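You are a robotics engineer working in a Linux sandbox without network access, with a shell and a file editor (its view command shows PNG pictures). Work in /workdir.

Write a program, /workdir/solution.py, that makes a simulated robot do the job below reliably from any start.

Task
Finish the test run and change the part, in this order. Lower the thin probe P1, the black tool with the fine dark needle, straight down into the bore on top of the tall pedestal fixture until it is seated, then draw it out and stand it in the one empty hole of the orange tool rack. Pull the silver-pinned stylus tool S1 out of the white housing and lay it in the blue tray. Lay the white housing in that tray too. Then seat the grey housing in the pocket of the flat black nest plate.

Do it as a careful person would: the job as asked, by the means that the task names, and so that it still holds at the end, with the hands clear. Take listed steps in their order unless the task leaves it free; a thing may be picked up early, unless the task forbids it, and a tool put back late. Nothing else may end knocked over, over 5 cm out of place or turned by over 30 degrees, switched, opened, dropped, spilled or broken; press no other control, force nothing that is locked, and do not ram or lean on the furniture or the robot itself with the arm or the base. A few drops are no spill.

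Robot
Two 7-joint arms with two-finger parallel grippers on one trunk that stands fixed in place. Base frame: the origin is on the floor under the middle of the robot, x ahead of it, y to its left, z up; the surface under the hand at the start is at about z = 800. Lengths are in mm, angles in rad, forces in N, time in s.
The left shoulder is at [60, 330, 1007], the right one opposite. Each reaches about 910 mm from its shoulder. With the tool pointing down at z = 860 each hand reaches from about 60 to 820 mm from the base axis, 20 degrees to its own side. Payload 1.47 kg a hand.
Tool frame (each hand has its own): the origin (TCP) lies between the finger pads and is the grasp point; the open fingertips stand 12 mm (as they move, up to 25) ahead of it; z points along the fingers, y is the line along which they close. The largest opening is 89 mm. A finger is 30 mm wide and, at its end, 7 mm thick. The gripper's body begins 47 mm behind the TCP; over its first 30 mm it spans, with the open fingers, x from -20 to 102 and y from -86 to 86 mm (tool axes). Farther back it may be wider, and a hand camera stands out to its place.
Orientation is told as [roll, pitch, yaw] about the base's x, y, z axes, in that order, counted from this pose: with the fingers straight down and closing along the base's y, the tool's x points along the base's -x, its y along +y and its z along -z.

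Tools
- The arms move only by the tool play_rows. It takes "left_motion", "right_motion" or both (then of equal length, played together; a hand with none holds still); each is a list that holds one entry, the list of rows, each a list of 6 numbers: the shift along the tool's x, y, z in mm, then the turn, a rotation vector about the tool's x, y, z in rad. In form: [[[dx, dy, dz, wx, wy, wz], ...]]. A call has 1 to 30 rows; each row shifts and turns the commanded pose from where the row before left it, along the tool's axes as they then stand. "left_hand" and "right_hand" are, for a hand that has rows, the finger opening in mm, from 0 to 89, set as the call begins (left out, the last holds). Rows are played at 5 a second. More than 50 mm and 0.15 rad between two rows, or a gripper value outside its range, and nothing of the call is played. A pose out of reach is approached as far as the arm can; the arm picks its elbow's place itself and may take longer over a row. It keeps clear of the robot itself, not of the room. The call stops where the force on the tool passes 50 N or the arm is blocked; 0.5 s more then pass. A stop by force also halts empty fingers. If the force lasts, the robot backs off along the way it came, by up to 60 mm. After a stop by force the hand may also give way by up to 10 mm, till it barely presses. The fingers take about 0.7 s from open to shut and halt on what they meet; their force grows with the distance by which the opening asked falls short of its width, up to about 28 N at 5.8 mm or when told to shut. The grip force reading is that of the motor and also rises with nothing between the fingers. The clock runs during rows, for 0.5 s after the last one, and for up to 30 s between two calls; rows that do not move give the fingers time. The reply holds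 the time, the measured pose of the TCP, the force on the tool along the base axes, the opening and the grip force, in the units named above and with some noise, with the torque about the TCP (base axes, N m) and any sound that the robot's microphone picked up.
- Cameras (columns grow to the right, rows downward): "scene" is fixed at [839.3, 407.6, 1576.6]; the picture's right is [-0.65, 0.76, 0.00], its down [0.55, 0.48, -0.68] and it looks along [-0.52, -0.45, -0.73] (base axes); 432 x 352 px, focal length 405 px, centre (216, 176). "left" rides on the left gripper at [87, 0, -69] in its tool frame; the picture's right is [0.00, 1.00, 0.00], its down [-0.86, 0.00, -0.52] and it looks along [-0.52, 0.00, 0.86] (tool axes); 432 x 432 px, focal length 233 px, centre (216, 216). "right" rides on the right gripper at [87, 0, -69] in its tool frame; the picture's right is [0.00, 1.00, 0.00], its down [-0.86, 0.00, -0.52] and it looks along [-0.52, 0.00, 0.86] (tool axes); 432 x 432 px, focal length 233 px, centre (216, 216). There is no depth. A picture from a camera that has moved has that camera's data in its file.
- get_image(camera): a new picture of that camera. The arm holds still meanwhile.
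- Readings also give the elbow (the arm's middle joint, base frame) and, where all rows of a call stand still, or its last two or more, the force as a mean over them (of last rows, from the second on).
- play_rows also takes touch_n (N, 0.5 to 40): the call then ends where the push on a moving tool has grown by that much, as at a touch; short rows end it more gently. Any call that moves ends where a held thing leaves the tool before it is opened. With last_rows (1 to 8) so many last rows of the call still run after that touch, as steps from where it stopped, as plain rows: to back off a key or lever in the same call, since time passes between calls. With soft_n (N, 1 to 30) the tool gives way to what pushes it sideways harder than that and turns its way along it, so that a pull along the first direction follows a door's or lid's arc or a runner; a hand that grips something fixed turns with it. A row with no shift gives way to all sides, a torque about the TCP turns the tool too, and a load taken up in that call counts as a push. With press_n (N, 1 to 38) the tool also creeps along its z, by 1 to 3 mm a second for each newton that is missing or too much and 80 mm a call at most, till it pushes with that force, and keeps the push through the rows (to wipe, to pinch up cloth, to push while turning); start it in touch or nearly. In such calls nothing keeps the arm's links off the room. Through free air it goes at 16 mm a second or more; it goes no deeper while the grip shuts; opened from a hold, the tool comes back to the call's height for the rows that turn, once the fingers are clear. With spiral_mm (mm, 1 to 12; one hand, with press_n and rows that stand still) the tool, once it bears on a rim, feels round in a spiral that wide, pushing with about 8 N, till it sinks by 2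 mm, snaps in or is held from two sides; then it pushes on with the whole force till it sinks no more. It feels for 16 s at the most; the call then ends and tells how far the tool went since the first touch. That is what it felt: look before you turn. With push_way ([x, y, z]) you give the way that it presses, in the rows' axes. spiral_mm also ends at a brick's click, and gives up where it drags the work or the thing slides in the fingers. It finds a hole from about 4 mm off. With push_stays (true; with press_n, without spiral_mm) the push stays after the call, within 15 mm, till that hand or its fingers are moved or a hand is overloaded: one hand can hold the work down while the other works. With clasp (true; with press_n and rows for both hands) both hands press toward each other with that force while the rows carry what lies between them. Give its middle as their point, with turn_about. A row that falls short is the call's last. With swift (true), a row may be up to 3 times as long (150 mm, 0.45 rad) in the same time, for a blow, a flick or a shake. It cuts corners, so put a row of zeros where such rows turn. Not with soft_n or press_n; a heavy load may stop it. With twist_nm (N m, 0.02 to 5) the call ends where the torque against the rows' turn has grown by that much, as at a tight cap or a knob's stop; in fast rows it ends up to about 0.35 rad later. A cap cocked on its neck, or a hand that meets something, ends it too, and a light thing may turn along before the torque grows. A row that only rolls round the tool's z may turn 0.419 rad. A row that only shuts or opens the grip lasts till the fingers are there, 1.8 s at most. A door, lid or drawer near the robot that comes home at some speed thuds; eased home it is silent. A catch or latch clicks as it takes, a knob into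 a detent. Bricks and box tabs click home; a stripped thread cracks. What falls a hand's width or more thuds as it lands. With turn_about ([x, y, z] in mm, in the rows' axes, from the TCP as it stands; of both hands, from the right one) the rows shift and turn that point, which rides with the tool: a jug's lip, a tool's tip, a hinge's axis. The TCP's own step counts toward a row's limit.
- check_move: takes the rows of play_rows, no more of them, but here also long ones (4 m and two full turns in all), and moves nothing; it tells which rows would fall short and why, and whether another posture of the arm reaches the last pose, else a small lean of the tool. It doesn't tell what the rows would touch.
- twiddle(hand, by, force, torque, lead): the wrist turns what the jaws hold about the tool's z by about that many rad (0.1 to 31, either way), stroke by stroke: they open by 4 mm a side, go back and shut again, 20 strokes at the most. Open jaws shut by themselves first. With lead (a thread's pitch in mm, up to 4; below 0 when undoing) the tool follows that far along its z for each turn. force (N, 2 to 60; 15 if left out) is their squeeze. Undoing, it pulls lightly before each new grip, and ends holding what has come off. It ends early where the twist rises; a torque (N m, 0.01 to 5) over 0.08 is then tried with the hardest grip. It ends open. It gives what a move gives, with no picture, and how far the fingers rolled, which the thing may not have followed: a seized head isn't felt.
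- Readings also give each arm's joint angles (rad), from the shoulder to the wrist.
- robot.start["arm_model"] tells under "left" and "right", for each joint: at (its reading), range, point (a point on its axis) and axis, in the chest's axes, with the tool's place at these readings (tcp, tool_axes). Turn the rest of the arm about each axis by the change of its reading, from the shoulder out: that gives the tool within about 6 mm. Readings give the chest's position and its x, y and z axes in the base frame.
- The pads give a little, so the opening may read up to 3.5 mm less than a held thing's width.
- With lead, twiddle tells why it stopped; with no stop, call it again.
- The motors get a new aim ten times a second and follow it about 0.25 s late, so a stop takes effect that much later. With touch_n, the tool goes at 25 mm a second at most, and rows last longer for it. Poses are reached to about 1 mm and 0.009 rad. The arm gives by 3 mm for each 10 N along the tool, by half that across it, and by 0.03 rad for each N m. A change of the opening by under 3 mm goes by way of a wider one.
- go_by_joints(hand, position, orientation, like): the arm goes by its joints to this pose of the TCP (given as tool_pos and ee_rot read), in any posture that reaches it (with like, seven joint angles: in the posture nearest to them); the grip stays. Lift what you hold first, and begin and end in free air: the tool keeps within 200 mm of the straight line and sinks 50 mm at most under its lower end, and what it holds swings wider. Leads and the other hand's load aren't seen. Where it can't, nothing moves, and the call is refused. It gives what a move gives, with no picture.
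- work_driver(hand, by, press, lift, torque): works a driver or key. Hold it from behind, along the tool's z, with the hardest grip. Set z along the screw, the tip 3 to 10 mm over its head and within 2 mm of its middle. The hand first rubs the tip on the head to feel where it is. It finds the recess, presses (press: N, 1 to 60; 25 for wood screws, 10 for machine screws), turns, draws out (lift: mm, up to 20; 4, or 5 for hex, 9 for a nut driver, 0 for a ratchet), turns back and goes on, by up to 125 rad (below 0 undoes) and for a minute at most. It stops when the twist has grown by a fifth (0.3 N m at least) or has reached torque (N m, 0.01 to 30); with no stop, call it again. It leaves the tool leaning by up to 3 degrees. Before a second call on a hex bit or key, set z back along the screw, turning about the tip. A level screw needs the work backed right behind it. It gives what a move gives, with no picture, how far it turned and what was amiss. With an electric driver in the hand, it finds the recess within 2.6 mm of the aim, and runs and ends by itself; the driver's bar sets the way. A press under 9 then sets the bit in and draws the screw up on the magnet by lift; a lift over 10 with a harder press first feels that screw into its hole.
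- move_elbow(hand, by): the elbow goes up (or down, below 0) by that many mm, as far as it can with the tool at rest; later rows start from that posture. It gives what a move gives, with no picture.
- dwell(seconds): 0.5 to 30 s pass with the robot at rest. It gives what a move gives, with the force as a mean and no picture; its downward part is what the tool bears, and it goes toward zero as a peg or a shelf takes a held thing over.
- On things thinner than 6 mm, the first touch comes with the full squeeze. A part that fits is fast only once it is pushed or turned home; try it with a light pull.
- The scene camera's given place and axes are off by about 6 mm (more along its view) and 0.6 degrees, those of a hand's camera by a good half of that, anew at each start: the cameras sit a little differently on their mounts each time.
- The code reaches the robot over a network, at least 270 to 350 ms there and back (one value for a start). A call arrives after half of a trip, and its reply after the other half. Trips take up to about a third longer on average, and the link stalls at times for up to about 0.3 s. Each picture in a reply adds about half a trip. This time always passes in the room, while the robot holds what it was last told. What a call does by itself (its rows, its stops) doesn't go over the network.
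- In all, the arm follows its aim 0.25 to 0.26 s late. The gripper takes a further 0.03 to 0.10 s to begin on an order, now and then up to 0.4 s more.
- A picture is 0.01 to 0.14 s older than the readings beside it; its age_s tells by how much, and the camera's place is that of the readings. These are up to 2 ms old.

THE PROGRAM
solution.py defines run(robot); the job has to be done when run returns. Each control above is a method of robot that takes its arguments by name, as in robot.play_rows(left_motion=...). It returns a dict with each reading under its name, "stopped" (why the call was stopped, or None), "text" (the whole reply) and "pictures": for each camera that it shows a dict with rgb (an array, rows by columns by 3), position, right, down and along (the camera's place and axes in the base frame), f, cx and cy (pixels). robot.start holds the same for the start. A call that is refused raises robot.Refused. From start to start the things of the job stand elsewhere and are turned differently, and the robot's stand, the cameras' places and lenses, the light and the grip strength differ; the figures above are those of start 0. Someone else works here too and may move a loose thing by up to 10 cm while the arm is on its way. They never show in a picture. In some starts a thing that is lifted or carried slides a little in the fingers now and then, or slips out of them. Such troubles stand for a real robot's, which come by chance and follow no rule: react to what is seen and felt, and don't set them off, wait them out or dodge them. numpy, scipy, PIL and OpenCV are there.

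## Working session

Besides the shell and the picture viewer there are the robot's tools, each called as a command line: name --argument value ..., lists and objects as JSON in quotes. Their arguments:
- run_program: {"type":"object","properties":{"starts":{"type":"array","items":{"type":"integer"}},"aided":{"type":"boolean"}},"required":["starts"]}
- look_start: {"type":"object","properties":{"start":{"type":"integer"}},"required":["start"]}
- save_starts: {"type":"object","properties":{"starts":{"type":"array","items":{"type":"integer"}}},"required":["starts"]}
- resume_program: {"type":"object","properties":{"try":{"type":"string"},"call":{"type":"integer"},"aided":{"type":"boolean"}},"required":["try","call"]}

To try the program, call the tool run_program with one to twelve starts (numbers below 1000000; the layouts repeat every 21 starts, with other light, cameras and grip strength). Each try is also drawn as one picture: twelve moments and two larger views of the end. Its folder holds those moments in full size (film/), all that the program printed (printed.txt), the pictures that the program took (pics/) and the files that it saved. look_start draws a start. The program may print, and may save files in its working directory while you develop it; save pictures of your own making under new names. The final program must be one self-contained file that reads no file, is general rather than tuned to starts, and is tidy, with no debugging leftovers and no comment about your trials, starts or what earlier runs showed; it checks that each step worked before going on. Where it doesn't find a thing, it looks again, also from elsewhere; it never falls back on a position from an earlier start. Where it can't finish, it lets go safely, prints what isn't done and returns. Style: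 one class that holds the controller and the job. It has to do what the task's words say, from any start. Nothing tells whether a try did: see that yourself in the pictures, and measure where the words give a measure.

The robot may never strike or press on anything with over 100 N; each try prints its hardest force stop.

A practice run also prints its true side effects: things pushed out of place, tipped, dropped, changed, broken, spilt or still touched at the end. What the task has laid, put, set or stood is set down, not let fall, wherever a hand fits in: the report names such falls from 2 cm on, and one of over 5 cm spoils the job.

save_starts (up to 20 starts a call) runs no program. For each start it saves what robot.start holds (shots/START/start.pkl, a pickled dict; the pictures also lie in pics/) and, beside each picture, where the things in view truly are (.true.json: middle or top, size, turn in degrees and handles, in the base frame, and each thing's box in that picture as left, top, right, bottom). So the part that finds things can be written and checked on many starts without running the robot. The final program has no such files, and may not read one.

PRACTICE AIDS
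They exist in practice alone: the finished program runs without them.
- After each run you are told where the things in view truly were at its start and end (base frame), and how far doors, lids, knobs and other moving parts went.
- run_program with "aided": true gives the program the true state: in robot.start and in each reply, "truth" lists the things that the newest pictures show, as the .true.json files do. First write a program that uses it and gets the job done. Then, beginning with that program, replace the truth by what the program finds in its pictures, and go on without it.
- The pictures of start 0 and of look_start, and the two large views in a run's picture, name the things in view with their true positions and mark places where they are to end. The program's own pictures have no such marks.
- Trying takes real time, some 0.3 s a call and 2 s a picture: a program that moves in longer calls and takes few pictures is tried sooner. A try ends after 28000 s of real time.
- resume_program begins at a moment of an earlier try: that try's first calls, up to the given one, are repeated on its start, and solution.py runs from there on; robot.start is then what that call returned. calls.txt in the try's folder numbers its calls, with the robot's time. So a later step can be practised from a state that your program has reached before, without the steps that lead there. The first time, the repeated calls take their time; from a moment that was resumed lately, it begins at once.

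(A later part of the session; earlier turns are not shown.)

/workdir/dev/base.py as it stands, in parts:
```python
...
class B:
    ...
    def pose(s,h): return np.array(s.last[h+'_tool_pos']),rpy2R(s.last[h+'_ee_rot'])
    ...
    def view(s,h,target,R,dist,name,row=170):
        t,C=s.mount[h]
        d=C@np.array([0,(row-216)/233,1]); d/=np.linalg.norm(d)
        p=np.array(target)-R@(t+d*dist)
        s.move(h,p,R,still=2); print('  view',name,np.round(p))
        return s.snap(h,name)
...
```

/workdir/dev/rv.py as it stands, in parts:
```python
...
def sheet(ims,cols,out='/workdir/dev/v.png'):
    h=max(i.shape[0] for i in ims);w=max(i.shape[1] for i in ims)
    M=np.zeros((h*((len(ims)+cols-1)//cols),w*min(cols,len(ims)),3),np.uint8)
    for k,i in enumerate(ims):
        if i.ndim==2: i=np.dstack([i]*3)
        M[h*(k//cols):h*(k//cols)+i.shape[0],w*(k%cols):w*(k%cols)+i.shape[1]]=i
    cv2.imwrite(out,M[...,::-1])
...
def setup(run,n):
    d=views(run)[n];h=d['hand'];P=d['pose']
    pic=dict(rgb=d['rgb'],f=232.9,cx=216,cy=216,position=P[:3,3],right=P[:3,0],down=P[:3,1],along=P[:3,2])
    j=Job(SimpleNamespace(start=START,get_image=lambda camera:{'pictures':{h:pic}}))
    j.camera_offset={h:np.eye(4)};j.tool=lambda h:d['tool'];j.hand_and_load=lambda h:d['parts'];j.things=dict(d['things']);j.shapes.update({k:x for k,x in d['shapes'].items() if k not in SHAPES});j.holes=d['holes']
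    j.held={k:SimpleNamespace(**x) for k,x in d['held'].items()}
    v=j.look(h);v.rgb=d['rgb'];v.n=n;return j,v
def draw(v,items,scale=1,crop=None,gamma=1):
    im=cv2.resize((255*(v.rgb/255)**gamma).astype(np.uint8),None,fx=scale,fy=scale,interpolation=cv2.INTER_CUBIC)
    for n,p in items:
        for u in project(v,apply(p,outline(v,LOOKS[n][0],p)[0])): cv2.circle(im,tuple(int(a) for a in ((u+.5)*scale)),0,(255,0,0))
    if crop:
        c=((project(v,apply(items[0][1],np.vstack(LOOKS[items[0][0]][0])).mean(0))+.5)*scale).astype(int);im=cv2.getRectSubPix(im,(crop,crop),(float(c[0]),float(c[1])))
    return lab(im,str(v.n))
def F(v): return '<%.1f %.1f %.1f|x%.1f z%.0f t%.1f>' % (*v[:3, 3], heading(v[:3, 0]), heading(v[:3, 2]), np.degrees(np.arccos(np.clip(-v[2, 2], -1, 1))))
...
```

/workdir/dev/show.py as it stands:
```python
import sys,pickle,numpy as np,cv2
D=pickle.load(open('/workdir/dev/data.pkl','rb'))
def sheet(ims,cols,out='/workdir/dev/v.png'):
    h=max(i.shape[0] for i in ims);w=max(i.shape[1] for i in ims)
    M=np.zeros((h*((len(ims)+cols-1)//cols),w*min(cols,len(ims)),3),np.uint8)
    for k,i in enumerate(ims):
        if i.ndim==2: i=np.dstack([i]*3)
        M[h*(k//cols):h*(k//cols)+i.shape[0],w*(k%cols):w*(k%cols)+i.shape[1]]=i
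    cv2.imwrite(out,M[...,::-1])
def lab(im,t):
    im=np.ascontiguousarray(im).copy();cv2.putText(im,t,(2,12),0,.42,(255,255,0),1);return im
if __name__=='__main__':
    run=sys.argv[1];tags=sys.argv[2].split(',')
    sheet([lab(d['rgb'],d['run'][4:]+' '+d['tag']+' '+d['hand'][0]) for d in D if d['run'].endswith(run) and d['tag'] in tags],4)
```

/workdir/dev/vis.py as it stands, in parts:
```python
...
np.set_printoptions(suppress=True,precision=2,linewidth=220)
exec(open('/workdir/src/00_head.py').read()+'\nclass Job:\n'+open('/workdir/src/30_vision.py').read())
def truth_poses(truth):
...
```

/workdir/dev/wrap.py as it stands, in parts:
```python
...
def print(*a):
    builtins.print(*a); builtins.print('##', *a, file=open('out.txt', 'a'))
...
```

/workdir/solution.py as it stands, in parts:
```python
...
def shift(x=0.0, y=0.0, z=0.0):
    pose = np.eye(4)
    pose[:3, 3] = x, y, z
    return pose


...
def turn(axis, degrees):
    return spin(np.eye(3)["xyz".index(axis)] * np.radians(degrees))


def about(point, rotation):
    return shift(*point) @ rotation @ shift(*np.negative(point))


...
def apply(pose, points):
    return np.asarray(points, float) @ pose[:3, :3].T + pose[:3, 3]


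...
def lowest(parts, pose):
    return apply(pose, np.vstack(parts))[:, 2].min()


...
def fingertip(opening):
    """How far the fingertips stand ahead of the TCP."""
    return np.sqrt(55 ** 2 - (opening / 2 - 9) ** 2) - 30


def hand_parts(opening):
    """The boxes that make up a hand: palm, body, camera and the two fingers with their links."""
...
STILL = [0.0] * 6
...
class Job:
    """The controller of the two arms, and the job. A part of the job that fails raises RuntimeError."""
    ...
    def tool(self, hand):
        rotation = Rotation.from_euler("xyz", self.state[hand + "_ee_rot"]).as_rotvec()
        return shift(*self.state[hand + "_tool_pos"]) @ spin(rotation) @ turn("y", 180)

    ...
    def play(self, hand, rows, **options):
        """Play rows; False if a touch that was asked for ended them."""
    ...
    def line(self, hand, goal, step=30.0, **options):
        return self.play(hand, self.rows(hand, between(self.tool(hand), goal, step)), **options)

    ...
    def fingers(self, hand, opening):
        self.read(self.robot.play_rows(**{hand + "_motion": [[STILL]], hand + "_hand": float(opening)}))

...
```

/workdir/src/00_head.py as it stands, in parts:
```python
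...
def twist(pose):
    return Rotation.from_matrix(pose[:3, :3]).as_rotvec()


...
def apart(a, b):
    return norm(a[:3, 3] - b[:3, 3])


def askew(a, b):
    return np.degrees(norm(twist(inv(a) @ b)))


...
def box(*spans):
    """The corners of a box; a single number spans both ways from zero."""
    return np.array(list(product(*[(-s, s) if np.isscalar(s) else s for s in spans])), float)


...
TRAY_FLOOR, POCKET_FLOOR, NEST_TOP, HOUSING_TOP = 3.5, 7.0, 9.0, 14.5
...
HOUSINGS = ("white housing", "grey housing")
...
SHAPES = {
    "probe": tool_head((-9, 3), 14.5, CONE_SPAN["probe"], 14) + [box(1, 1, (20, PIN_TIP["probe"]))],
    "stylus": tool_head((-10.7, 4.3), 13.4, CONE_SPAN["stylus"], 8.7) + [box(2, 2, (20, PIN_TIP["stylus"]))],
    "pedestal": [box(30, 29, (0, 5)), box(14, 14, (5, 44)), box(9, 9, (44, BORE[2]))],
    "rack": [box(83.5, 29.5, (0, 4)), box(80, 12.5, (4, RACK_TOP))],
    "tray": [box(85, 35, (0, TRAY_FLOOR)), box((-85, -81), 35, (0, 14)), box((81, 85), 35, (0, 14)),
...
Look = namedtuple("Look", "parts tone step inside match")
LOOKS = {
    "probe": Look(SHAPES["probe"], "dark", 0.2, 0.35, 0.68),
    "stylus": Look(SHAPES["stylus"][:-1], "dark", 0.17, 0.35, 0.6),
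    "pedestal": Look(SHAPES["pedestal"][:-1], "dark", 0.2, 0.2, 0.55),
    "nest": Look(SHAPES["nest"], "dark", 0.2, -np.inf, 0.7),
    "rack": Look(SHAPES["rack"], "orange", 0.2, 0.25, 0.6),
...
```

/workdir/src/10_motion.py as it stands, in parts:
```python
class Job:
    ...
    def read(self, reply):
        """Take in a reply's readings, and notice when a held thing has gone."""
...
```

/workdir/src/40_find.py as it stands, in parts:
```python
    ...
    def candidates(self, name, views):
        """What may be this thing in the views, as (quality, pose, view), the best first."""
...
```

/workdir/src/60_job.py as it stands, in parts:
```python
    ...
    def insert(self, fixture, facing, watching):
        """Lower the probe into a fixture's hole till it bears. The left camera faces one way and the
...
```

```bash
cd /workdir && cat src/*.py > solution.py && cat >> solution.py <<'EOF'
import pickle
np.set_printoptions(suppress=True, precision=2, linewidth=200)
def run(robot):
    S=pickle.load(open('/workdir/shots/3/start.pkl','rb'))
    j=Job(SimpleNamespace(start=S));j.robot=robot;j.state.update(robot.start);f=open('out.txt','w');h='right'
    def T(tag):
        t=robot.get_image(camera='right')['truth']+robot.get_image(camera='scene')['truth']
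        o={}
        for x in t:
            if x['name']=='nest plate' or 'housing' in x['name'] and x['centre'][0]>600: o[x['name']]=x
        print(tag,j.state['time'],j.tool(h)[:3,3],'low %.2f'%lowest(hand_parts(0),j.tool(h)),j.state['right_contact_force'],j.state['right_width'],file=f)
        for k,x in o.items(): print('    ',[b for a,b in x.items() if a not in('box','size','handles')],file=f)
        f.flush();return o
    T('start')
    g=j.tool(h)
    j.line(h,shift(4,3)@about(g[:3,3],turn('z',3))@g,2)
    j.line(h,shift(z=-12)@j.tool(h),1,touch_n=3);T('touch')
    j.fingers(h,70);j.line(h,shift(z=30)@j.tool(h),8);j.fingers(h,0);o=T('released')
    c=o['reader housing']['centre']
    top=shift(c[0],c[1],821.5)@turn('z',0)@turn('y',172)@shift(15,0,-fingertip(0))
    print(lowest(hand_parts(0),top),file=f)
    if lowest(hand_parts(0),top)<821: top=top@shift(-30)
    j.line(h,shift(z=8)@top,8);j.line(h,shift(z=-5)@top,1,touch_n=2);T('fingertouch')
    down=(top[:3,:3].T@(0,0,-1)).tolist();R=top[:3,:3].T
    j.play(h,[STILL]*3,press_n=3,push_way=down);T('pressed')
    a=np.linspace(0,2*np.pi,21);P=np.array([(0,0,0),(2,0,0),(4,0,0)]+[(6*np.cos(t),6*np.sin(t),0) for t in a]+[(4,0,0),(2,0,0),(0,0,0),(0,0,0),(0,0,0)])
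    for i in range(2):
        j.play(h,[[*(R@d),0,0,0] for d in np.diff(P,axis=0)],press_n=3,push_way=down);T('rubbed')
    j.line(h,shift(z=15)@j.tool(h),5);T('up')
    j.line(h,shift(z=-20)@j.tool(h),1,touch_n=2);T('fingertouch')
    j.line(h,shift(z=15)@j.tool(h),5)
EOF
```

```text
(no output)
```

resume_program --try "runs/017_start3" --call 265 --aided true

```text
start 3: the program ran to its end; ended at 488 s after 31 calls; force stops 0; side effects: none; picture: runs/020_start3/film.png
truly, at the start (base frame, mm): thin probe tool middle [647.0, 17.0, 810.0], turned -164.0 degrees; pedestal fixture bore top [697.0, 91.0, 850.0], turned -90.0 degrees; left tool rack hole top [450.0, 254.0, 804.0], turned -90.0 degrees; stylus tool middle [739.0, -94.0, 843.0], turned -84.0 degrees; blue parts tray top [450.0, -180.0, 803.0], turned -90.0 degrees; reader housing middle [734.0, -78.0, 814.0], turned -90.0 degrees; reader housing middle [352.0, -53.0, 807.0], turned -114.0 degrees; nest plate pocket top [734.0, -78.0, 807.0], turned -90.0 degrees; stylus tool middle [450.0, 146.0, 838.0], turned -90.0 degrees; thick probe tool middle [450.0, 199.0, 837.0], turned -90.0 degrees; parts tray middle [450.0, -180.0, 807.0], turned -90.0 degrees; tool rack middle [450.0, 200.0, 820.0], turned -90.0 degrees
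truly, at the end (base frame, mm): thin probe tool middle [450.0, 255.0, 837.0], turned -45.0 degrees; pedestal fixture bore top [696.0, 91.0, 850.0], turned -90.0 degrees; left tool rack hole top [450.0, 254.0, 804.0], turned -90.0 degrees; stylus tool middle [451.0, -221.0, 814.0], turned -179.0 degrees; blue parts tray top [450.0, -180.0, 803.0], turned -90.0 degrees; reader housing middle [451.0, -142.0, 811.0], turned 90.0 degrees; reader housing middle [739.0, -74.0, 815.0], turned -90.0 degrees; nest plate pocket top [740.0, -79.0, 807.0], turned -90.0 degrees; nest plate middle [740.0, -79.0, 805.0], turned -90.0 degrees; pedestal fixture middle [696.0, 91.0, 841.0], turned -90.0 degrees; parts tray middle [450.0, -180.0, 807.0], turned -90.0 degrees; thick probe tool middle [450.0, 199.0, 837.0], turned -90.0 degrees; rotary fixture middle [750.0, 284.0, 820.0], turned -90.0 degrees; tool rack middle [450.0, 200.0, 820.0], turned -90.0 degrees; key tool middle [750.0, 294.0, 850.0], turned -90.0 degrees; stylus tool middle [450.0, 146.0, 838.0], turned -90.0 degrees
```

```bash
cd /workdir && cat $(ls -d runs/* | tail -1)/out.txt | cut -c1-230
```

```text
start 439.9 [731.6 -76.8 839. ] low 812.86 [-0.2, 0.2, 0.5] 62.0
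     ['reader housing', [734.0, -77.0, 820.0], -90.0, 0, [812.0, 827.0]]
     ['nest plate', [734.0, -78.0, 805.0], -90.0, 0, [800.0, 809.0]]
touch 444.7 [736.9 -74.7 835.4] low 809.29 [-0.4, 0.9, 0.5] 62.0
     ['reader housing', [740.0, -74.0, 816.0], -87.0, 0, [809.0, 824.0]]
     ['nest plate', [734.0, -78.0, 805.0], -90.0, 0, [800.0, 809.0]]
released 450.1 [735.6 -73.9 863.8] low 837.69 [-0.2, 0.1, 0.1] 0.3
     ['reader housing', [740.0, -74.0, 817.0], -87.0, 0, [809.0, 824.0]]
     ['nest plate', [734.0, -78.0, 805.0], -90.0, 0, [800.0, 809.0]]
817.3248069711981
fingertouch 459.9 [751.6 -74.8 847.9] low 821.79 [0.1, -0.2, 0.7] 0.3
     ['reader housing', [739.0, -75.0, 816.0], -87.0, 0, [809.0, 824.0]]
     ['nest plate', [734.0, -78.0, 805.0], -90.0, 0, [800.0, 809.0]]
pressed 462.3 [751.5 -74.9 847.9] low 821.78 [-0.5, -1.5, 4.3] 0.3
     ['reader housing', [739.0, -75.0, 816.0], -87.0, 0, [809.0, 824.0]]
     ['nest plate', [734.0, -78.0, 805.0], -90.0, 0, [800.0, 809.0]]
rubbed 469.7 [751.7 -75.1 847.9] low 821.76 [-0.3, 0.4, 3.9] 0.3
     ['reader housing', [739.0, -74.0, 816.0], -88.0, 0, [809.0, 824.0]]
     ['nest plate', [734.0, -79.0, 805.0], -90.0, 0, [800.0, 809.0]]
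rubbed 477.1 [751.8 -75.5 847. ] low 820.86 [0.9, -0.8, 3.3] 0.3
     ['reader housing', [739.0, -74.0, 815.0], -90.0, 2, [807.0, 824.0]]
     ['nest plate', [740.0, -78.0, 805.0], -90.0, 0, [800.0, 809.0]]
up 479.7 [750.6 -76.6 861.8] low 835.67 [0.5, 0.6, -0.4] 0.3
     ['reader housing', [739.0, -74.0, 815.0], -90.0, 2, [807.0, 824.0]]
     ['nest plate', [740.0, -79.0, 805.0], -90.0, 0, [800.0, 809.0]]
fingertouch 485.1 [751.5 -75.5 846.9] low 820.77 [0.3, -0.7, 1.5] 0.3
     ['reader housing', [739.0, -74.0, 815.0], -90.0, 2, [807.0, 824.0]]
     ['nest plate', [740.0, -79.0, 805.0], -90.0, 0, [800.0, 809.0]]
```

```bash
cd /workdir && cat src/*.py > solution.py && cat >> solution.py <<'EOF'
import pickle
np.set_printoptions(suppress=True, precision=2, linewidth=200)
def run(robot):
    S=pickle.load(open('/workdir/shots/3/start.pkl','rb'))
    j=Job(SimpleNamespace(start=S));j.robot=robot;j.state.update(robot.start);f=open('out.txt','w');h='right'
    def T(tag):
        t=robot.get_image(camera='right')['truth']
        o={}
        for x in t:
            if x['name']=='nest plate' or 'housing' in x['name'] and x['centre'][0]>600: o[x['name']]=x
        print(tag,j.state['time'],j.tool(h)[:3,3],'tip',apply(j.tool(h),(0,0,fingertip(0))),j.state['right_contact_force'],*[[b for a,b in x.items() if a not in('box','size','handles','name')] for x in o.values()],file=f)
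        f.flush();return o
    g=j.tool(h)
    j.line(h,shift(4,3)@about(g[:3,3],turn('z',3))@g,2)
    j.line(h,shift(z=-12)@j.tool(h),1,touch_n=3)
    j.fingers(h,70);j.line(h,shift(z=30)@j.tool(h),8);j.fingers(h,0);o=T('released')
    for lean in (0,8,16,30):
        top=shift(620,-100,800)@turn('y',180-lean)@shift(0,0,-fingertip(0))
        j.line(h,shift(z=40)@top,20);j.line(h,shift(z=12)@top,20);j.line(h,shift(z=-5)@top,1,touch_n=2)
        print(lean,np.degrees(np.arccos(-j.tool(h)[2,2])),apply(j.tool(h),(0,0,fingertip(0))),lowest(hand_parts(0),j.tool(h)),file=f)
    c=o['reader housing']['centre'];n=o['nest plate']['centre']
    top=shift(c[0],c[1],821.5)@turn('y',172)@shift(-7,0,-fingertip(0))
    j.line(h,shift(z=40)@j.tool(h));j.line(h,shift(z=20)@top);j.line(h,shift(z=8)@top,8);j.line(h,shift(z=-5)@top,1,touch_n=2);T('fingertouch')
    down=(top[:3,:3].T@(0,0,-1)).tolist();R=top[:3,:3].T
    for d in ((n[0]-c[0]+2,n[1]-c[1]+2),(4,0),(-8,0),(4,0),(0,4),(0,-8),(0,4),(4,0),(-8,0),(4,0)):
        j.play(h,[[*(R@(d[0]/6,d[1]/6,0)),0,0,0]]*6,press_n=3,push_way=down);T(str(d))
    j.line(h,shift(z=15)@j.tool(h),5);T('up')
EOF
```

```text
(no output)
```

resume_program --try "runs/017_start3" --call 265 --aided true

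```text
start 3: the program ran to its end; ended at 513 s after 45 calls; force stops 0; side effects: none; picture: runs/021_start3/film.png
truly, at the start (base frame, mm): thin probe tool middle [647.0, 17.0, 810.0], turned -164.0 degrees; pedestal fixture bore top [697.0, 91.0, 850.0], turned -90.0 degrees; left tool rack hole top [450.0, 254.0, 804.0], turned -90.0 degrees; stylus tool middle [739.0, -94.0, 843.0], turned -84.0 degrees; blue parts tray top [450.0, -180.0, 803.0], turned -90.0 degrees; reader housing middle [734.0, -78.0, 814.0], turned -90.0 degrees; reader housing middle [352.0, -53.0, 807.0], turned -114.0 degrees; nest plate pocket top [734.0, -78.0, 807.0], turned -90.0 degrees; stylus tool middle [450.0, 146.0, 838.0], turned -90.0 degrees; thick probe tool middle [450.0, 199.0, 837.0], turned -90.0 degrees; parts tray middle [450.0, -180.0, 807.0], turned -90.0 degrees; tool rack middle [450.0, 200.0, 820.0], turned -90.0 degrees
truly, at the end (base frame, mm): thin probe tool middle [450.0, 255.0, 837.0], turned -45.0 degrees; pedestal fixture bore top [696.0, 91.0, 850.0], turned -90.0 degrees; left tool rack hole top [450.0, 254.0, 804.0], turned -90.0 degrees; blue parts tray top [450.0, -180.0, 803.0], turned -90.0 degrees; reader housing middle [451.0, -142.0, 811.0], turned 90.0 degrees; reader housing middle [738.0, -77.0, 814.0], turned -90.0 degrees; nest plate pocket top [738.0, -78.0, 807.0], turned -90.0 degrees; nest plate middle [738.0, -78.0, 805.0], turned -90.0 degrees; pedestal fixture middle [696.0, 91.0, 841.0], turned -90.0 degrees; parts tray middle [450.0, -180.0, 807.0], turned -90.0 degrees; thick probe tool middle [450.0, 199.0, 837.0], turned -90.0 degrees; rotary fixture middle [750.0, 284.0, 820.0], turned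 -90.0 degrees; stylus tool middle [450.0, 146.0, 838.0], turned -90.0 degrees; tool rack middle [450.0, 200.0, 820.0], turned -90.0 degrees; key tool middle [750.0, 294.0, 850.0], turned -90.0 degrees; check weight middle [310.0, 760.0, 835.0], turned -90.0 degrees
```

```bash
cd /workdir && cat $(ls -d runs/* | tail -1)/out.txt | cut -c1-230
```

```text
released 448.2 [735.9 -73.4 863.8] tip [739.26 -73.22 839.78] [0.0, 0.8, -0.3] [[740.0, -74.0, 817.0], -88.0, 0, [809.0, 824.0]] [[734.0, -78.0, 805.0], -90.0, 0, [800.0, 809.0]]
0 0.11459155902717198 [620.05 -99.8  800.04] 800.0114086722614
8 7.793063352546992 [620.59 -98.46 802.07] 800.0178186387598
16 16.21559218866253 [620.87 -99.77 804.41] 800.1976958348749
30 30.08048208139561 [ 618.16 -100.4   807.61] 800.0781505195414
fingertouch 485.0 [743.4 -73.4 848. ] tip [746.69 -73.48 823.97] [0.3, 0.0, -0.7] [[740.0, -75.0, 816.0], -88.0, 1, [809.0, 824.0]] [[734.0, -78.0, 805.0], -90.0, 0, [800.0, 809.0]]
(-4.0, -2.0) 487.5 [739.5 -75.5 846.3] tip [742.84 -75.56 822.27] [0.3, 0.1, 1.9] [[736.0, -78.0, 815.0], -89.0, 4, [807.0, 824.0]] [[734.0, -78.0, 805.0], -90.0, 0, [800.0, 809.0]]
(4, 0) 490.0 [743.4 -75.8 846.3] tip [746.69 -75.86 822.27] [-1.1, 0.0, 4.9] [[740.0, -79.0, 815.0], -89.0, 3, [807.0, 824.0]] [[738.0, -78.0, 805.0], -90.0, 0, [800.0, 809.0]]
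(-8, 0) 492.5 [736.5 -75.8 845.8] tip [739.84 -75.91 821.77] [1.1, -0.3, 2.8] [[734.0, -78.0, 814.0], -89.0, 0, [807.0, 821.0]] [[735.0, -78.0, 805.0], -90.0, 0, [800.0, 809.0]]
(4, 0) 495.0 [739.3 -75.3 845.7] tip [742.54 -75.39 821.66] [-1.3, 0.4, 3.5] [[737.0, -78.0, 814.0], -89.0, 0, [807.0, 821.0]] [[736.0, -78.0, 805.0], -90.0, 0, [800.0, 809.0]]
(0, 4) 497.5 [739.9 -72.2 845.7] tip [743.19 -72.29 821.67] [-0.2, -1.0, 2.5] [[738.0, -75.0, 814.0], -89.0, 0, [807.0, 821.0]] [[737.0, -76.0, 805.0], -90.0, 0, [800.0, 809.0]]
(0, -8) 500.0 [740.  -77.8 845.6] tip [743.29 -77.81 821.57] [0.5, 1.0, 2.6] [[738.0, -80.0, 814.0], -89.0, 0, [807.0, 821.0]] [[737.0, -79.0, 805.0], -90.0, 0, [800.0, 809.0]]
(0, 4) 502.5 [740.3 -75.8 845.7] tip [743.59 -75.91 821.67] [0.1, -1.3, 3.6] [[738.0, -78.0, 814.0], -89.0, 0, [807.0, 821.0]] [[737.0, -79.0, 805.0], -90.0, 0, [800.0, 809.0]]
(4, 0) 505.1 [743.8 -75.3 845.7] tip [747.04 -75.36 821.66] [-0.8, 0.1, 4.2] [[741.0, -78.0, 814.0], -89.0, 0, [807.0, 821.0]] [[740.0, -78.0, 805.0], -90.0, 0, [800.0, 809.0]]
(-8, 0) 507.6 [736.9 -74.9 845.8] tip [740.24 -74.98 821.77] [0.5, 0.1, 3.2] [[735.0, -78.0, 814.0], -89.0, 0, [807.0, 821.0]] [[736.0, -78.0, 805.0], -90.0, 0, [800.0, 809.0]]
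(4, 0) 510.1 [740.6 -74.6 845.6] tip [743.84 -74.66 821.56] [-1.2, 0.0, 3.5] [[738.0, -77.0, 814.0], -90.0, 0, [807.0, 821.0]] [[737.0, -78.0, 805.0], -90.0, 0, [800.0, 809.0]]
up 512.2 [740.6 -75.1 859.5] tip [743.89 -75.18 835.47] [-0.1, -0.6, -0.7] [[738.0, -77.0, 814.0], -90.0, 0, [807.0, 821.0]] [[738.0, -78.0, 805.0], -90.0, 0, [800.0, 809.0]]
```

```bash
cd /workdir && cat runs/018_start3/out.txt | cut -c1-200 | sed 's/  */ /g'
```

```text
right start [ 1.9 0.7 0.1 -0. 0.1 0.4]
(0, 0.5, 0) [1.9 0.8 0.2] [0.2 1.3 0.2] [-0.3 2.3 -0.1] [-0.3 2.2 0.2] [0.8 2.6 0.1] [ 0.2 3.7 -0.5]
(0, -0.5, 0) [ 0.3 3.6 -0.3] [-0.8 3.4 -0.6] [ 0. 2.4 -0.2] [ 0.3 1.6 -0.4] [ 0.3 1.7 -0.5] [-0.3 0. -0.5]
(0.5, 0, 0) [ 0.9 0.8 -0.2] [ 0.8 0.7 -0.5] [ 1.2 -0.2 -0.2] [ 1.8 -0.1 -0.4] [ 3. -0.6 -0.6] [ 2.9 -0.5 -0.8]
(-0.5, 0, 0) [ 3.4 0.9 -1.2] [ 2.8 0.2 -0.4] [ 1.2 0.8 -0.5] [ 1.1 0.8 -0.7] [1.2 0.9 0.5] [ 1. 0.7 -0.6]
0 36 37.5 [ 0.4 -0.3 -0.3 0. 0.1 -0.1]
0 32 38.7 [-0.4 -0.7 0.7 0. 0.1 -0.1]
0 28 39.9 [-1.2 0.3 0.1 0. 0.1 -0.1]
0 24 41.1 [-1.2 -1.2 -0.1 0. 0.1 -0.1]
0 20 42.4 [-2. -0.4 0.6 0. 0.1 -0.1]
0 16 43.6 [-1. 0. 0.5 0. 0.1 -0.1]
0 12 44.8 [-1.9 -0.8 -0.1 0. 0.1 -0.1]
0 8 46.0 [-1.7 -0.7 0.7 0. 0.1 -0.1]
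0 4 47.3 [-1.2 -0.3 0.6 0. 0.1 -0.1]
1 36 49.7 [ 0.6 -1.3 0.7 0.2 -0.2 -0.2]
1 32 50.9 [-0.1 0.8 0.1 0.2 -0.2 -0.2]
1 28 52.1 [ 0.3 -0.4 0. 0.2 -0.1 -0.2]
1 24 53.4 [-0.5 -0.8 0.4 0.2 -0.2 -0.2]
1 20 54.6 [-0.2 0.7 -0.3 0.2 -0.1 -0.1]
1 16 55.8 [ 0.2 1. 0.2 0.2 -0.1 -0.2]
1 12 57.0 [-0.9 -0.7 0.4 0.2 -0.1 -0.2]
1 8 58.2 [ 0.9 -0.6 0.1 0.2 -0.1 -0.2]
1 4 59.5 [-0.2 1.5 -0.3 0.2 -0.2 -0.1]
up [-0.1 0.2 -1.4 -0. 0.2 0.4]
down [-1.2 -0.8 1.2 -0.3 -0.5 -0.1]
still [-1.2 -0.7 1.2 -0.3 -0.5 -0.1]
still [-1.2 -0.7 1.2 -0.3 -0.5 -0.1]
still [-1.2 -0.7 1.2 -0.3 -0.5 -0.1]
still [-1.2 -0.7 1.2 -0.3 -0.5 -0.1]
down+still 3 [ 0.5 -2.1 -1.5 0.4 0.3 0.3]
down+still 8 [-0.9 0.3 0.2 0. 0.1 -0.2]
left start [ 0.4 -0.2 -0.2 -0. 0.1 -0.3]
(0, 0.5, 0) [ 0.4 -0.1 -0.2] [ 0.2 -0.2 -1.2] [ 0.7 1.4 -1.3] [ 0.2 2.1 -0.1] [ 0.1 2.1 -0.3] [ 0.1 2.1 -0.3]
(0, -0.5, 0) [ 0.1 2.1 -0.3] [0.5 1.3 1.2] [-0.2 -0.3 0. ] [-0.1 -0.1 0.1] [-0.1 -0.1 0.1] [ 0. -0.1 1.2]
(0.5, 0, 0) [-0.5 -1.8 0.1] [ 0.5 -0.9 0.2] [ 1.5 -0.6 1.1] [ 2.6 -0.8 0.8] [ 3.4 -0.4 0.8] [ 3.2 -0.5 -0.4]
(-0.5, 0, 0) [ 2.9 -0.5 -0.3] [ 2.6 -0.9 -0.2] [ 2.6 -0.9 -0.2] [ 1. -0.6 0.9] [-0.4 -0.1 -0.4] [-0.3 -0.1 -0.4]
0 36 120.3 [ 0.1 -0.4 -0.3 0.2 -0.3 0.2]
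0 32 121.5 [ 0.5 -0.5 0.1 0.2 -0.3 0.2]
0 28 122.8 [ 0.3 0.1 -0.2 0.2 -0.3 0.2]
0 24 124.0 [ 0. 0.1 -0.2 0.2 -0.3 0.2]
0 20 125.2 [ 0.7 -0.8 -0.5 0.1 -0.4 0.2]
0 16 126.4 [ 0.8 -0.5 0.2 0.1 -0.4 0.2]
0 12 127.7 [ 0.7 -0.5 -0.4 0.2 -0.3 0.2]
0 8 128.9 [ 0.7 -0.8 -1.2 0.2 -0.3 0.2]
0 4 130.1 [ 0.7 0. -0.2 0.2 -0.3 0.2]
1 36 132.6 [-0.9 -1.2 1. -0.1 0. -0.4]
1 32 133.8 [-0.9 0. 0.4 -0.1 0. -0.3]
1 28 135.0 [-0.6 -0.4 -1.6 -0.1 0. -0.4]
1 24 136.2 [ 1.2 0.3 0.5 -0.1 0. -0.3]
1 20 137.4 [-1.5 -0.2 -1.3 -0.1 0. -0.3]
1 16 138.6 [ 1.6 0.7 0.5 -0.1 0. -0.3]
1 12 139.9 [-1. 0. 0.8 -0.1 0. -0.3]
1 8 141.1 [-0.5 -0.2 -0.2 -0.1 0.1 -0.3]
1 4 142.3 [ 1. -0.8 -0.8 -0.1 0. -0.3]
up [-0.1 0.6 -1.2 -0.1 0.1 0.2]
down [-0.2 0.9 3.1 -0.1 0.1 0.2]
still [-0.2 0.8 3.1 -0.1 0.1 0.2]
still [-0.2 0.8 3.1 -0.1 0.1 0.2]
still [-0.2 0.8 3.1 -0.1 0.1 0.2]
still [-0.2 0.8 3.1 -0.1 0.1 0.2]
down+still 3 [ 1.9 -2.9 -0.4 0.3 0. 0.2]
down+still 8 [-1. 1.4 -2.4 -0.1 -0.1 -0.4]
```

```bash
cd /workdir && sed -n '/test_run/,/lay_stylus/p' runs/017_start3/out.txt | cut -c1-200
```

```text
 97 test_run()
  97 insert(pedestal 15 95)
   97 pick(probe)
    114 confirm(probe view16) -> True 0.93 <653.2 -4.3 810.0|x106.1 z106 t90.0>
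    123 settle(right <645.4 22.6 850.9|x106.1 z151 t0.0> 1.20) -> True err [ 0.7 -0.6 -0.1] 0.2 F [0.4, 0.3, -0.4]
    132 settle(right <645.4 22.6 826.9|x106.1 z151 t0.0>) -> True err [-0.1  0.2  1. ] 0.3 F [0.1, 0.5, 0.3]
    133 close_on(probe right <645.4 22.7 827.9|x106.0 z43 t0.3>) -> None w 13.3 f 28.0 G <-28.1 0.0 17.8|x-180.0 z-0 t90.1>
   136 pick -> right 
   136 hand_over()
    152 settle(left <536.0 60.4 952.0|x10.1 z-85 t55.9> 1.50) -> True err [-1.1 -0.2 -0.4] 0.3 F [0.9, -0.7, -0.2]
    156 settle(left <538.6 34.1 934.0|x10.1 z-85 t55.9> 1) -> True err [-0.1  0.4 -0.2] 0.3 F [0.8, -0.2, -0.2]
    158 close_on(probe left <538.6 34.6 933.9|x10.0 z-85 t56.0>) -> None w 20.2 f 27.6 G <-0.1 0.0 17.4|x90.0 z-0 t167.8>
   175 confirm(pedestal view17) -> True 0.63 <697.8 89.4 800.0|x-0.3 z0 t180.0>
   181 sight_needle(pedestal [697.8  89.4 882. ]) -> [696.4  91.  882. ] G <0.5 -1.0 16.7|x90.2 z7 t169.4> tip [ 1.3  1.3 31.5]
   186 settle(left <693.6 91.6 966.5|x-164.8 z9 t10.6> 0.40) -> True err [ 0.  -0.  -0.3] 0.3 F [-0.7, -0.8, -0.4]
   186 sight_needle(pedestal [696.4  91.  882. ]) -> [696.6  91.  882. ] G <0.5 -1.1 16.5|x90.2 z7 t169.6> tip [ 0.   0.3 12.9]
   191 settle(left <693.9 91.7 956.3|x-164.8 z8 t10.4> 0.40) -> True err [ 0.1  0.1 -0.3] 0.3 F [0.5, -0.6, 0.3]
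   201 line(left <693.9 91.7 911.3|x-164.8 z8 t10.4> 1) -> False err [-1.2 -0.3  8.8] 0.1 F [-0.1, 0.4, 2.9]
  201 insert -> 33.20 
 207 rack_probe()
  207 insert(rack 135 45)
   217 confirm(rack view22) -> True 0.72 <450.0 200.5 800.0|x90.2 z0 t180.0>
   224 sight_needle(rack [449.8 254.5 840. ]) -> [450.  253.7 840. ] G <0.8 -0.9 16.4|x90.2 z7 t170.2> tip [-0.1  0.3 32.7]
   233 settle(left <450.5 251.4 924.3|x-44.8 z128 t9.8> 0.40) -> True err [ 0.7  1.1 -0.1] 0.4 F [-0.2, -0.3, 0.0]
   233 sight_needle(rack [450.  253.7 840. ]) -> [450.4 253.9 840. ] G <-0.1 -1.0 15.9|x90.2 z6 t168.2> tip [ 1.5 -0.1 13.6]
   243 settle(left <451.8 250.6 913.5|x-44.8 z129 t11.8> 0.40) -> True err [-0.1  1.2 -0.1] 0.4 F [-0.8, -0.7, 0.2]
   252 line(left <451.8 250.6 868.5|x-44.8 z129 t11.8> 1) -> False err [0.4 1.5 7.9] 0.4 F [-0.6, -0.3, 0.1]
  252 insert -> 34.10 
  257 stands_in(probe rack [view27 view28]) -> True 0.77 <449.9 255.6 860.0|x45.4 z-135 t0.0>
 257 lay_stylus()
```

```bash
cd /workdir && cat > dev/ed.py <<'EOF'
def sub(f,a,b):
    p='/workdir/src/'+f+'.py';s=open(p).read()
    assert s.count(a)==1,(f,s.count(a),a[:60])
    open(p,'w').write(s.replace(a,b))
EOF
cp -r src dev/src_v1 && python - <<'EOF'
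import sys;sys.path.insert(0,'dev')
from ed import sub
sub('00_head','TRAY_FLOOR, POCKET_FLOOR, NEST_TOP, HOUSING_TOP = 3.5, 7.0, 9.0, 14.5\n','TRAY_FLOOR, POCKET_FLOOR, NEST_TOP = 3.5, 7.0, 9.0\nHOUSING_DECK, HOUSING_TOP = 12.6, 14.5\n')
sub('00_head','''    "white housing": [box(31, 20, (0, HOUSING_TOP))],''','''    "key fixture": [box(36.5, 26, (0, 10)), box(37, 26, (10, 20)), box(32, 14, (20, 82))],
    "white housing": [box(31, 20, (0, HOUSING_TOP))],''')
sub('00_head','''    "rack": Look(''','''    "key fixture": Look(SHAPES["key fixture"][:1], "dark", 0.2, -np.inf, 0.6),
    "rack": Look(''')
sub('10_motion','''twist(step)].tolist() for''','''twist(step)].round(5).tolist() for''')
sub('10_motion','''    def settle(self, hand, goal, tolerance=0.5):
        """Work off what is left between the hand and a goal nearby; False if it touches something."""
        for _ in range(6):
            if apart(self.tool(hand), goal) < tolerance and askew(self.tool(hand), goal) < 0.6:
                break
            if not self.line(hand, goal, 2, touch_n=4):
                return False
        return True
''','''    def move_by(self, hand, vector, step, **options):
        return self.line(hand, shift(*vector) @ self.tool(hand), step, **options)

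    def settle(self, hand, goal, tolerance=0.7, point=(0, 0, 0)):
        """Work off the arm's error at a point of the hand; False if it touches something."""
        for gain in (0.8, 0.6, 0.5, 0.5, 0.5):
            error = apply(goal, point) - apply(self.tool(hand), point)
            if norm(error) < tolerance:
                break
            if not self.move_by(hand, gain * error, 1.5, touch_n=4):
                return False
        return True

    def sink(self, hand, start, drops, point=(0, 0, 0), step=1.0):
        """Go down from a pose in short calls that keep a point of the hand plumb; False at a touch."""
        for drop in drops:
            error = apply(start, point) - apply(self.tool(hand), point)
            if not self.move_by(hand, (*error[:2] / 2, -drop), step, touch_n=3):
                return False
        return True
''')
sub('30_vision','''        view.tones = {"light": colours.mean(2), "dark": 1 - colours.max(2), "orange": red - blue,
                      "blue": blue - red, "red": np.log(red / np.sqrt(green * blue))}''','''        view.tones = {"light": colours.mean(2), "dark": 1 - colours.max(2), "orange": red - blue, "blue": blue - red,
                      "black": 1 - colours.max(2) - 1.3 * np.abs(blue - red),
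                      "red": np.log(red / np.sqrt(green * blue))}''')
sub('30_vision','''        alike = {"dark": ("probe", "stylus", "pedestal", "nest", "rack tools"),
                 "light": HOUSINGS}.get(LOOKS[name].tone, ())
        clear = view.clear.copy()
''','''        alike = next((group for group in (BLACK_THINGS, HOUSINGS) if name in group), ())
        clear = view.clear.copy()
''')
sub('00_head','''HOUSINGS = ("white housing", "grey housing")
''','''HOUSINGS = ("white housing", "grey housing")
BLACK_THINGS = ("probe", "stylus", "pedestal", "nest", "rack tools", "key fixture")
''')
sub('00_head','Look(SHAPES["probe"], "dark"','Look(SHAPES["probe"], "black"')
sub('00_head','Look(SHAPES["stylus"][:-1], "dark"','Look(SHAPES["stylus"][:-1], "black"')
sub('30_vision','np.arange(120, 950, cell), view.pose[1, 3] + np.arange(-400, 400, cell))','np.arange(160, 950, cell), np.clip(view.pose[1, 3], -150, 150) + np.arange(-400, 400, cell))')
EOF
cat dev/vis.py dev/t3.py dev/t4.py
```

```text
import sys,time; sys.path.insert(0,'/workdir/dev')
from show import *
np.set_printoptions(suppress=True,precision=2,linewidth=220)
exec(open('/workdir/src/00_head.py').read()+'\nclass Job:\n'+open('/workdir/src/30_vision.py').read())
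def truth_poses(truth):
    o={}
    for t in truth:
        n=t['name']
        if 'centre' not in t or 'yaw' not in t: continue
        c=np.array(t['centre']);f=t['foot_top_z'][0]
        m={'tool rack':'rack','parts tray':'tray','pedestal fixture':'pedestal','nest plate':'nest'}
        if n in m: o[m[n]]=shift(c[0],c[1],800)@turn('z',t['yaw'])
        if n=='reader housing': o.setdefault('housings',[]).append(shift(c[0],c[1],f)@turn('z',t['yaw']))
        if n=='thin probe tool' and t['tilt']>80 and f<805: o['probe']=shift(*c)@turn('z',t['yaw']-90)@turn('y',90)@shift(z=-23) if t['tilt']<100 else shift(c[0],c[1],809)@turn('z',t['yaw']+90)
        if n=='stylus tool' and t['tilt']<10 and 841<c[2]<846: o['stylus']=shift(*c)@turn('z',t['yaw']+90)@turn('y',180)@shift(z=-26)
        if n=='stylus tool' and 80<t['tilt']<100 and f<806: o['stylus']=shift(*c)@turn('z',t['yaw']-90)@turn('y',90)@shift(z=-26)
    if 'rack' in o: o['rack tools']=o['rack']
    return o
def setup(d):
    j=Job();h=d['hand'];P=d['pose']
    pic=dict(rgb=d['rgb'],f=232.9,cx=216,cy=216,position=P[:3,3],right=P[:3,0],down=P[:3,1],along=P[:3,2])
    j.robot=SimpleNamespace(get_image=lambda camera:{'pictures':{h:pic}})
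    off=shift(*(d['state'][h+'_tool_pos']-d['tool'][:3,3]))
    j.camera_offset={h:off};j.mount_error={h:np.eye(4)};j.tool=lambda h:off@d['tool'];j.hand_and_load=lambda h:hand_parts(d['state'][h+'_width']);j.things={}
    v=j.look(h);v.rgb=d['rgb'];return j,v
def draw(v,items,scale=1,crop=None):
    im=cv2.resize(v.rgb,None,fx=scale,fy=scale,interpolation=cv2.INTER_CUBIC)
    e=cv2.resize(v.clear,None,fx=scale,fy=scale);im[e!=cv2.erode(e,None)]=(0,120,255)
    for n,p in items:
        for u in project(v,apply(p,outline(v,LOOKS[n][0],p)[0])): cv2.circle(im,tuple(int(a) for a in ((u+.5)*scale)),0,(255,0,0))
    if crop:
        c=((project(v,apply(items[0][1],np.vstack(LOOKS[items[0][0]][0])).mean(0))+.5)*scale).astype(int);im=cv2.getRectSubPix(im,(crop,crop),(float(c[0]),float(c[1])))
    return im
def err(n,p,t):
    per=90 if n=='pedestal' else 360 if n in PIN_TIP and abs(t[2,2])<.5 else 180
    k=2 if per==360 else 0
    return np.r_[(p-t)[:2,3],(heading(p[:3,k])-heading(t[:3,k])+per/2)%per-per/2]
from vis import *
rng=np.random.default_rng(0);ims=[]
for tag,n in (('probe_hover','probe'),('stylus_top','stylus'),('stylus_laid','stylus'),('stylus_laid','tray'),('white_top','white housing'),('white_top','nest'),('white_hover','white housing'),('white_laid','white housing'),('grey_top','grey housing'),('grey_hover','grey housing'),('grey_over','nest'),('grey_laid','grey housing'),('grey_laid','nest'),('hover_left','rack'),('hover_pede','pedestal')):
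    R=[]
    for d in D:
        if d['tag']!=tag: continue
        j,v=setup(d);T=truth_poses(d['truth']);H=T.pop('housings',[])
        if 'hous' in n: T[n]=min(H,key=lambda p:norm((p-d['tool'])[:2,3]))
        if n not in T: continue
        t=T[n];j.things=T
        q,p=j.fit(n,v,shift(*rng.normal(0,2,2))@about(t[:3,3],turn('z',rng.normal(0,3)))@t)
        R.append(np.r_[q,err(n,p,t),np.median(v.tones[LOOKS[n][1]][silhouette(v,LOOKS[n][0],p)>0])])
        if len(R)==2: ims.append(lab(draw(v,[(n,p)],3,340),tag))
    R=np.array(R);print(tag,n,'q',np.sort(R[:,0])[:4],'mean',np.median(R[:,1:4],0),'max',np.abs(R[:,1:4]).max(0),'tone',R[:,4].min().round(2),R[:,4].max().round(2))
sheet(ims,5)
from vis import *
import collections
ims=[];R=collections.defaultdict(list)
rests={'probe':shift(z=810)@turn('y',90),'white housing':shift(z=807)}
for d in D:
    if d['tag'] not in ('near','far'): continue
    j,v=setup(d);T=truth_poses(sum([e['truth'] for e in D if e['run']==d['run'] and e['tag'] in('near','far') and e is not d],[])+d['truth']);H=T.pop('housings',[])
    for p in H: T['white housing' if p[2,3]>805 else 'grey housing']=p
    for n in ('pedestal','rack','tray','white housing','grey housing','probe'):
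        j.things={k:T[k] for k in T if k!=n} if n in('probe','grey housing') else {}
        F=[j.fit(n,v,p) for p in j.search(n,v,rests.get(n,shift(z=800)))]
        good=[(q,p) for q,p in F if apart(p,T[n])<6 and abs(err(n,p,T[n])[2])<15];bad=[(q,p) for q,p in F if not(apart(p,T[n])<6 and abs(err(n,p,T[n])[2])<15)]
        R[n].append((max([q for q,_ in good],default=0),max([q for q,_ in bad],default=0)))
        if n=='pedestal': R['ring'].append([max([j.spot(v,apply(p,(0,0,82)),'red',5.2,1.1,6)[0] for q,p in X],default=0) for X in (good,bad)])
        if bad and max(q for q,_ in bad)>.6: q,p=max(bad,key=lambda a:a[0]);ims.append(lab(draw(v,[(n,p)],2,200),'%s %.2f'%(n,q)))
for n,r in R.items():
    r=np.array(r).reshape(-1,4,2);print(n,'\n true',r[...,0].max(1),'\n false',r[...,1].max(1),'\n per view',np.median(r[...,0],0))
sheet(ims[:32],8)
```

```bash
cd /workdir/dev && sed -i "s/;j.things={}$/;j.things={};j.shapes=dict(SHAPES);j.shapes['rack tools']=[box((x-21,x+21),10,(40,73)) for x in (0,54)]/; s/'nest plate':'nest'}/'nest plate':'nest','rotary fixture':'key fixture'}/" vis.py && sed -i "s/for n in ('pedestal','rack','tray','white housing','grey housing','probe'):/for n in ('key fixture','probe'):/; s/if n in('probe','grey housing')/if n in('probe','grey housing','key fixture')/" t4.py && (python t3.py | head -3; python t4.py); sed -n '/lay_stylus/,$p' ../runs/017_start0/out.txt | grep -n "confirm\|cand" | head -8 | cut -c1-200
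```

```text
probe_hover probe q [0.87 0.91 0.91 0.92] mean [-0.27  0.33 -0.06] max [0.48 0.68 0.5 ] tone 0.61 0.7
stylus_top stylus q [0. 0. 0. 0.] mean [-1.1  -0.13  1.18] max [2.99 2.92 5.88] tone 0.45 0.63
stylus_laid stylus q [0.75 0.75 0.79 0.81] mean [-0.22  2.6  -0.07] max [0.52 3.31 3.46] tone 0.69 0.73
key fixture 
 true [0.89 0.89 0.91 0.96 0.87 0.97 0.93 0.96 0.92 0.92 0.95 0.88] 
 false [0.61 0.6  0.68 0.59 0.62 0.63 0.6  0.62 0.6  0.65 0.59 0.59] 
 per view [0.92 0.   0.86 0.  ]
probe 
 true [0.68 0.74 0.82 0.78 0.88 0.83 0.68 0.67 0.89 0.76 0.86 0.81] 
 false [0.   0.49 0.   0.   0.   0.   0.48 0.   0.44 0.   0.   0.  ] 
 per view [0.   0.   0.76 0.74]
3:   453 confirm(stylus view39) -> True 0.97 <690.4 -93.9 866.5|x-174.2 z6 t0.0>
9:   482 confirm(tray view40) -> True 0.95 <399.9 -179.5 800.0|x90.0 z0 t180.0>
14:  512 confirm(tray view41) -> True 0.97 <400.0 -180.5 800.0|x90.1 z0 t180.0>
15:  512 confirm(stylus view41) -> False 0.97 <399.8 -240.2 813.5|x90.1 z90 t90.0>
17:   519 candidates(stylus [view42]) -> [[0.66 <401.8 -237.9 813.5|x-149.2 z-149 t90.0> view42] [0.54 <381.6 -252.4 814.2|x89.9 z0 t180.0> view42]] 
18:   525 candidates(stylus [view43]) -> [[0.57 <417.4 -252.1 814.2|x87.7 z0 t180.0> view43] [0.55 <381.7 -252.5 814.2|x89.7 z0 t180.0> view43]] 
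19:   529 candidates(stylus [view44]) -> [[0.51 <382.1 -252.8 814.2|x90.4 z0 t180.0> view44]] 
20:   536 candidates(stylus [view45]) -> [[0.73 <396.9 -246.8 813.5|x102.7 z103 t90.0> view45] [0.63 <158.3 -512.5 810.7|x1.9 z0 t180.0> view45]] 
```

```bash
cd /workdir/dev && cat > t8.py <<'EOF'
from rv import *
ims=[]
for run,ns in (('017_start0',range(41,60)),('017_start3',(31,))):
  for n in ns:
    j,v=setup(run,n);j.things.pop('stylus',None)
    j.things['key fixture']=shift(700+(50 if run[-1]=='3' else 0),284,800)@turn('z',90)
    c=j.candidates('stylus',[v]);print(n,[(round(q,2),F(p)) for q,p,_ in c[:3]])
    if n in(41,42,45,31):
        p=c[0][1] if c else shift(400,-240,813);ims.append(draw(v,[('stylus',p)],4,400,.6))
        v.rgb=np.dstack([np.clip(255*(1-v.tones['black'])/1.3,0,255).astype(np.uint8)]*3);ims.append(draw(v,[('stylus',p)],4,400))
sheet(ims,4)
EOF
python t8.py
```

```text
41 [(np.float64(0.78), '<400.1 -242.1 813.5|x90.7 z91 t90.0>'), (np.float64(0.63), '<399.4 -236.0 814.2|x15.8 z0 t180.0>')]
42 [(np.float64(0.9), '<400.6 -242.4 813.5|x92.1 z92 t90.0>'), (np.float64(0.58), '<383.1 -251.5 814.2|x102.1 z0 t180.0>')]
43 [(np.float64(0.83), '<400.1 -242.4 813.5|x90.8 z91 t90.0>'), (np.float64(0.58), '<399.5 -236.4 814.2|x16.0 z0 t180.0>')]
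44 [(np.float64(0.77), '<400.0 -242.7 813.5|x91.5 z91 t90.0>'), (np.float64(0.55), '<382.1 -252.7 814.2|x90.8 z0 t180.0>'), (np.float64(0.55), '<416.2 -252.4 814.2|x90.5 z0 t180.0>')]
45 [(np.float64(0.84), '<397.4 -243.1 813.5|x85.4 z85 t90.0>'), (np.float64(0.59), '<158.5 -523.0 810.7|x1.2 z0 t180.0>')]
46 [(np.float64(0.88), '<398.9 -241.9 813.5|x88.5 z88 t90.0>')]
47 [(np.float64(0.78), '<403.9 -238.3 813.5|x-152.2 z-152 t90.0>'), (np.float64(0.73), '<403.8 -238.2 814.2|x-9.2 z0 t180.0>'), (np.float64(0.61), '<704.5 -525.8 810.7|x159.0 z0 t180.0>')]
48 []
49 []
50 []
51 []
52 []
53 []
54 []
55 []
56 []
57 []
58 []
59 []
31 [(np.float64(0.68), '<453.0 -239.2 813.5|x-149.9 z-150 t90.0>'), (np.float64(0.68), '<468.2 -251.1 814.2|x90.1 z0 t180.0>'), (np.float64(0.57), '<437.9 -251.3 814.2|x87.4 z0 t180.0>')]
```

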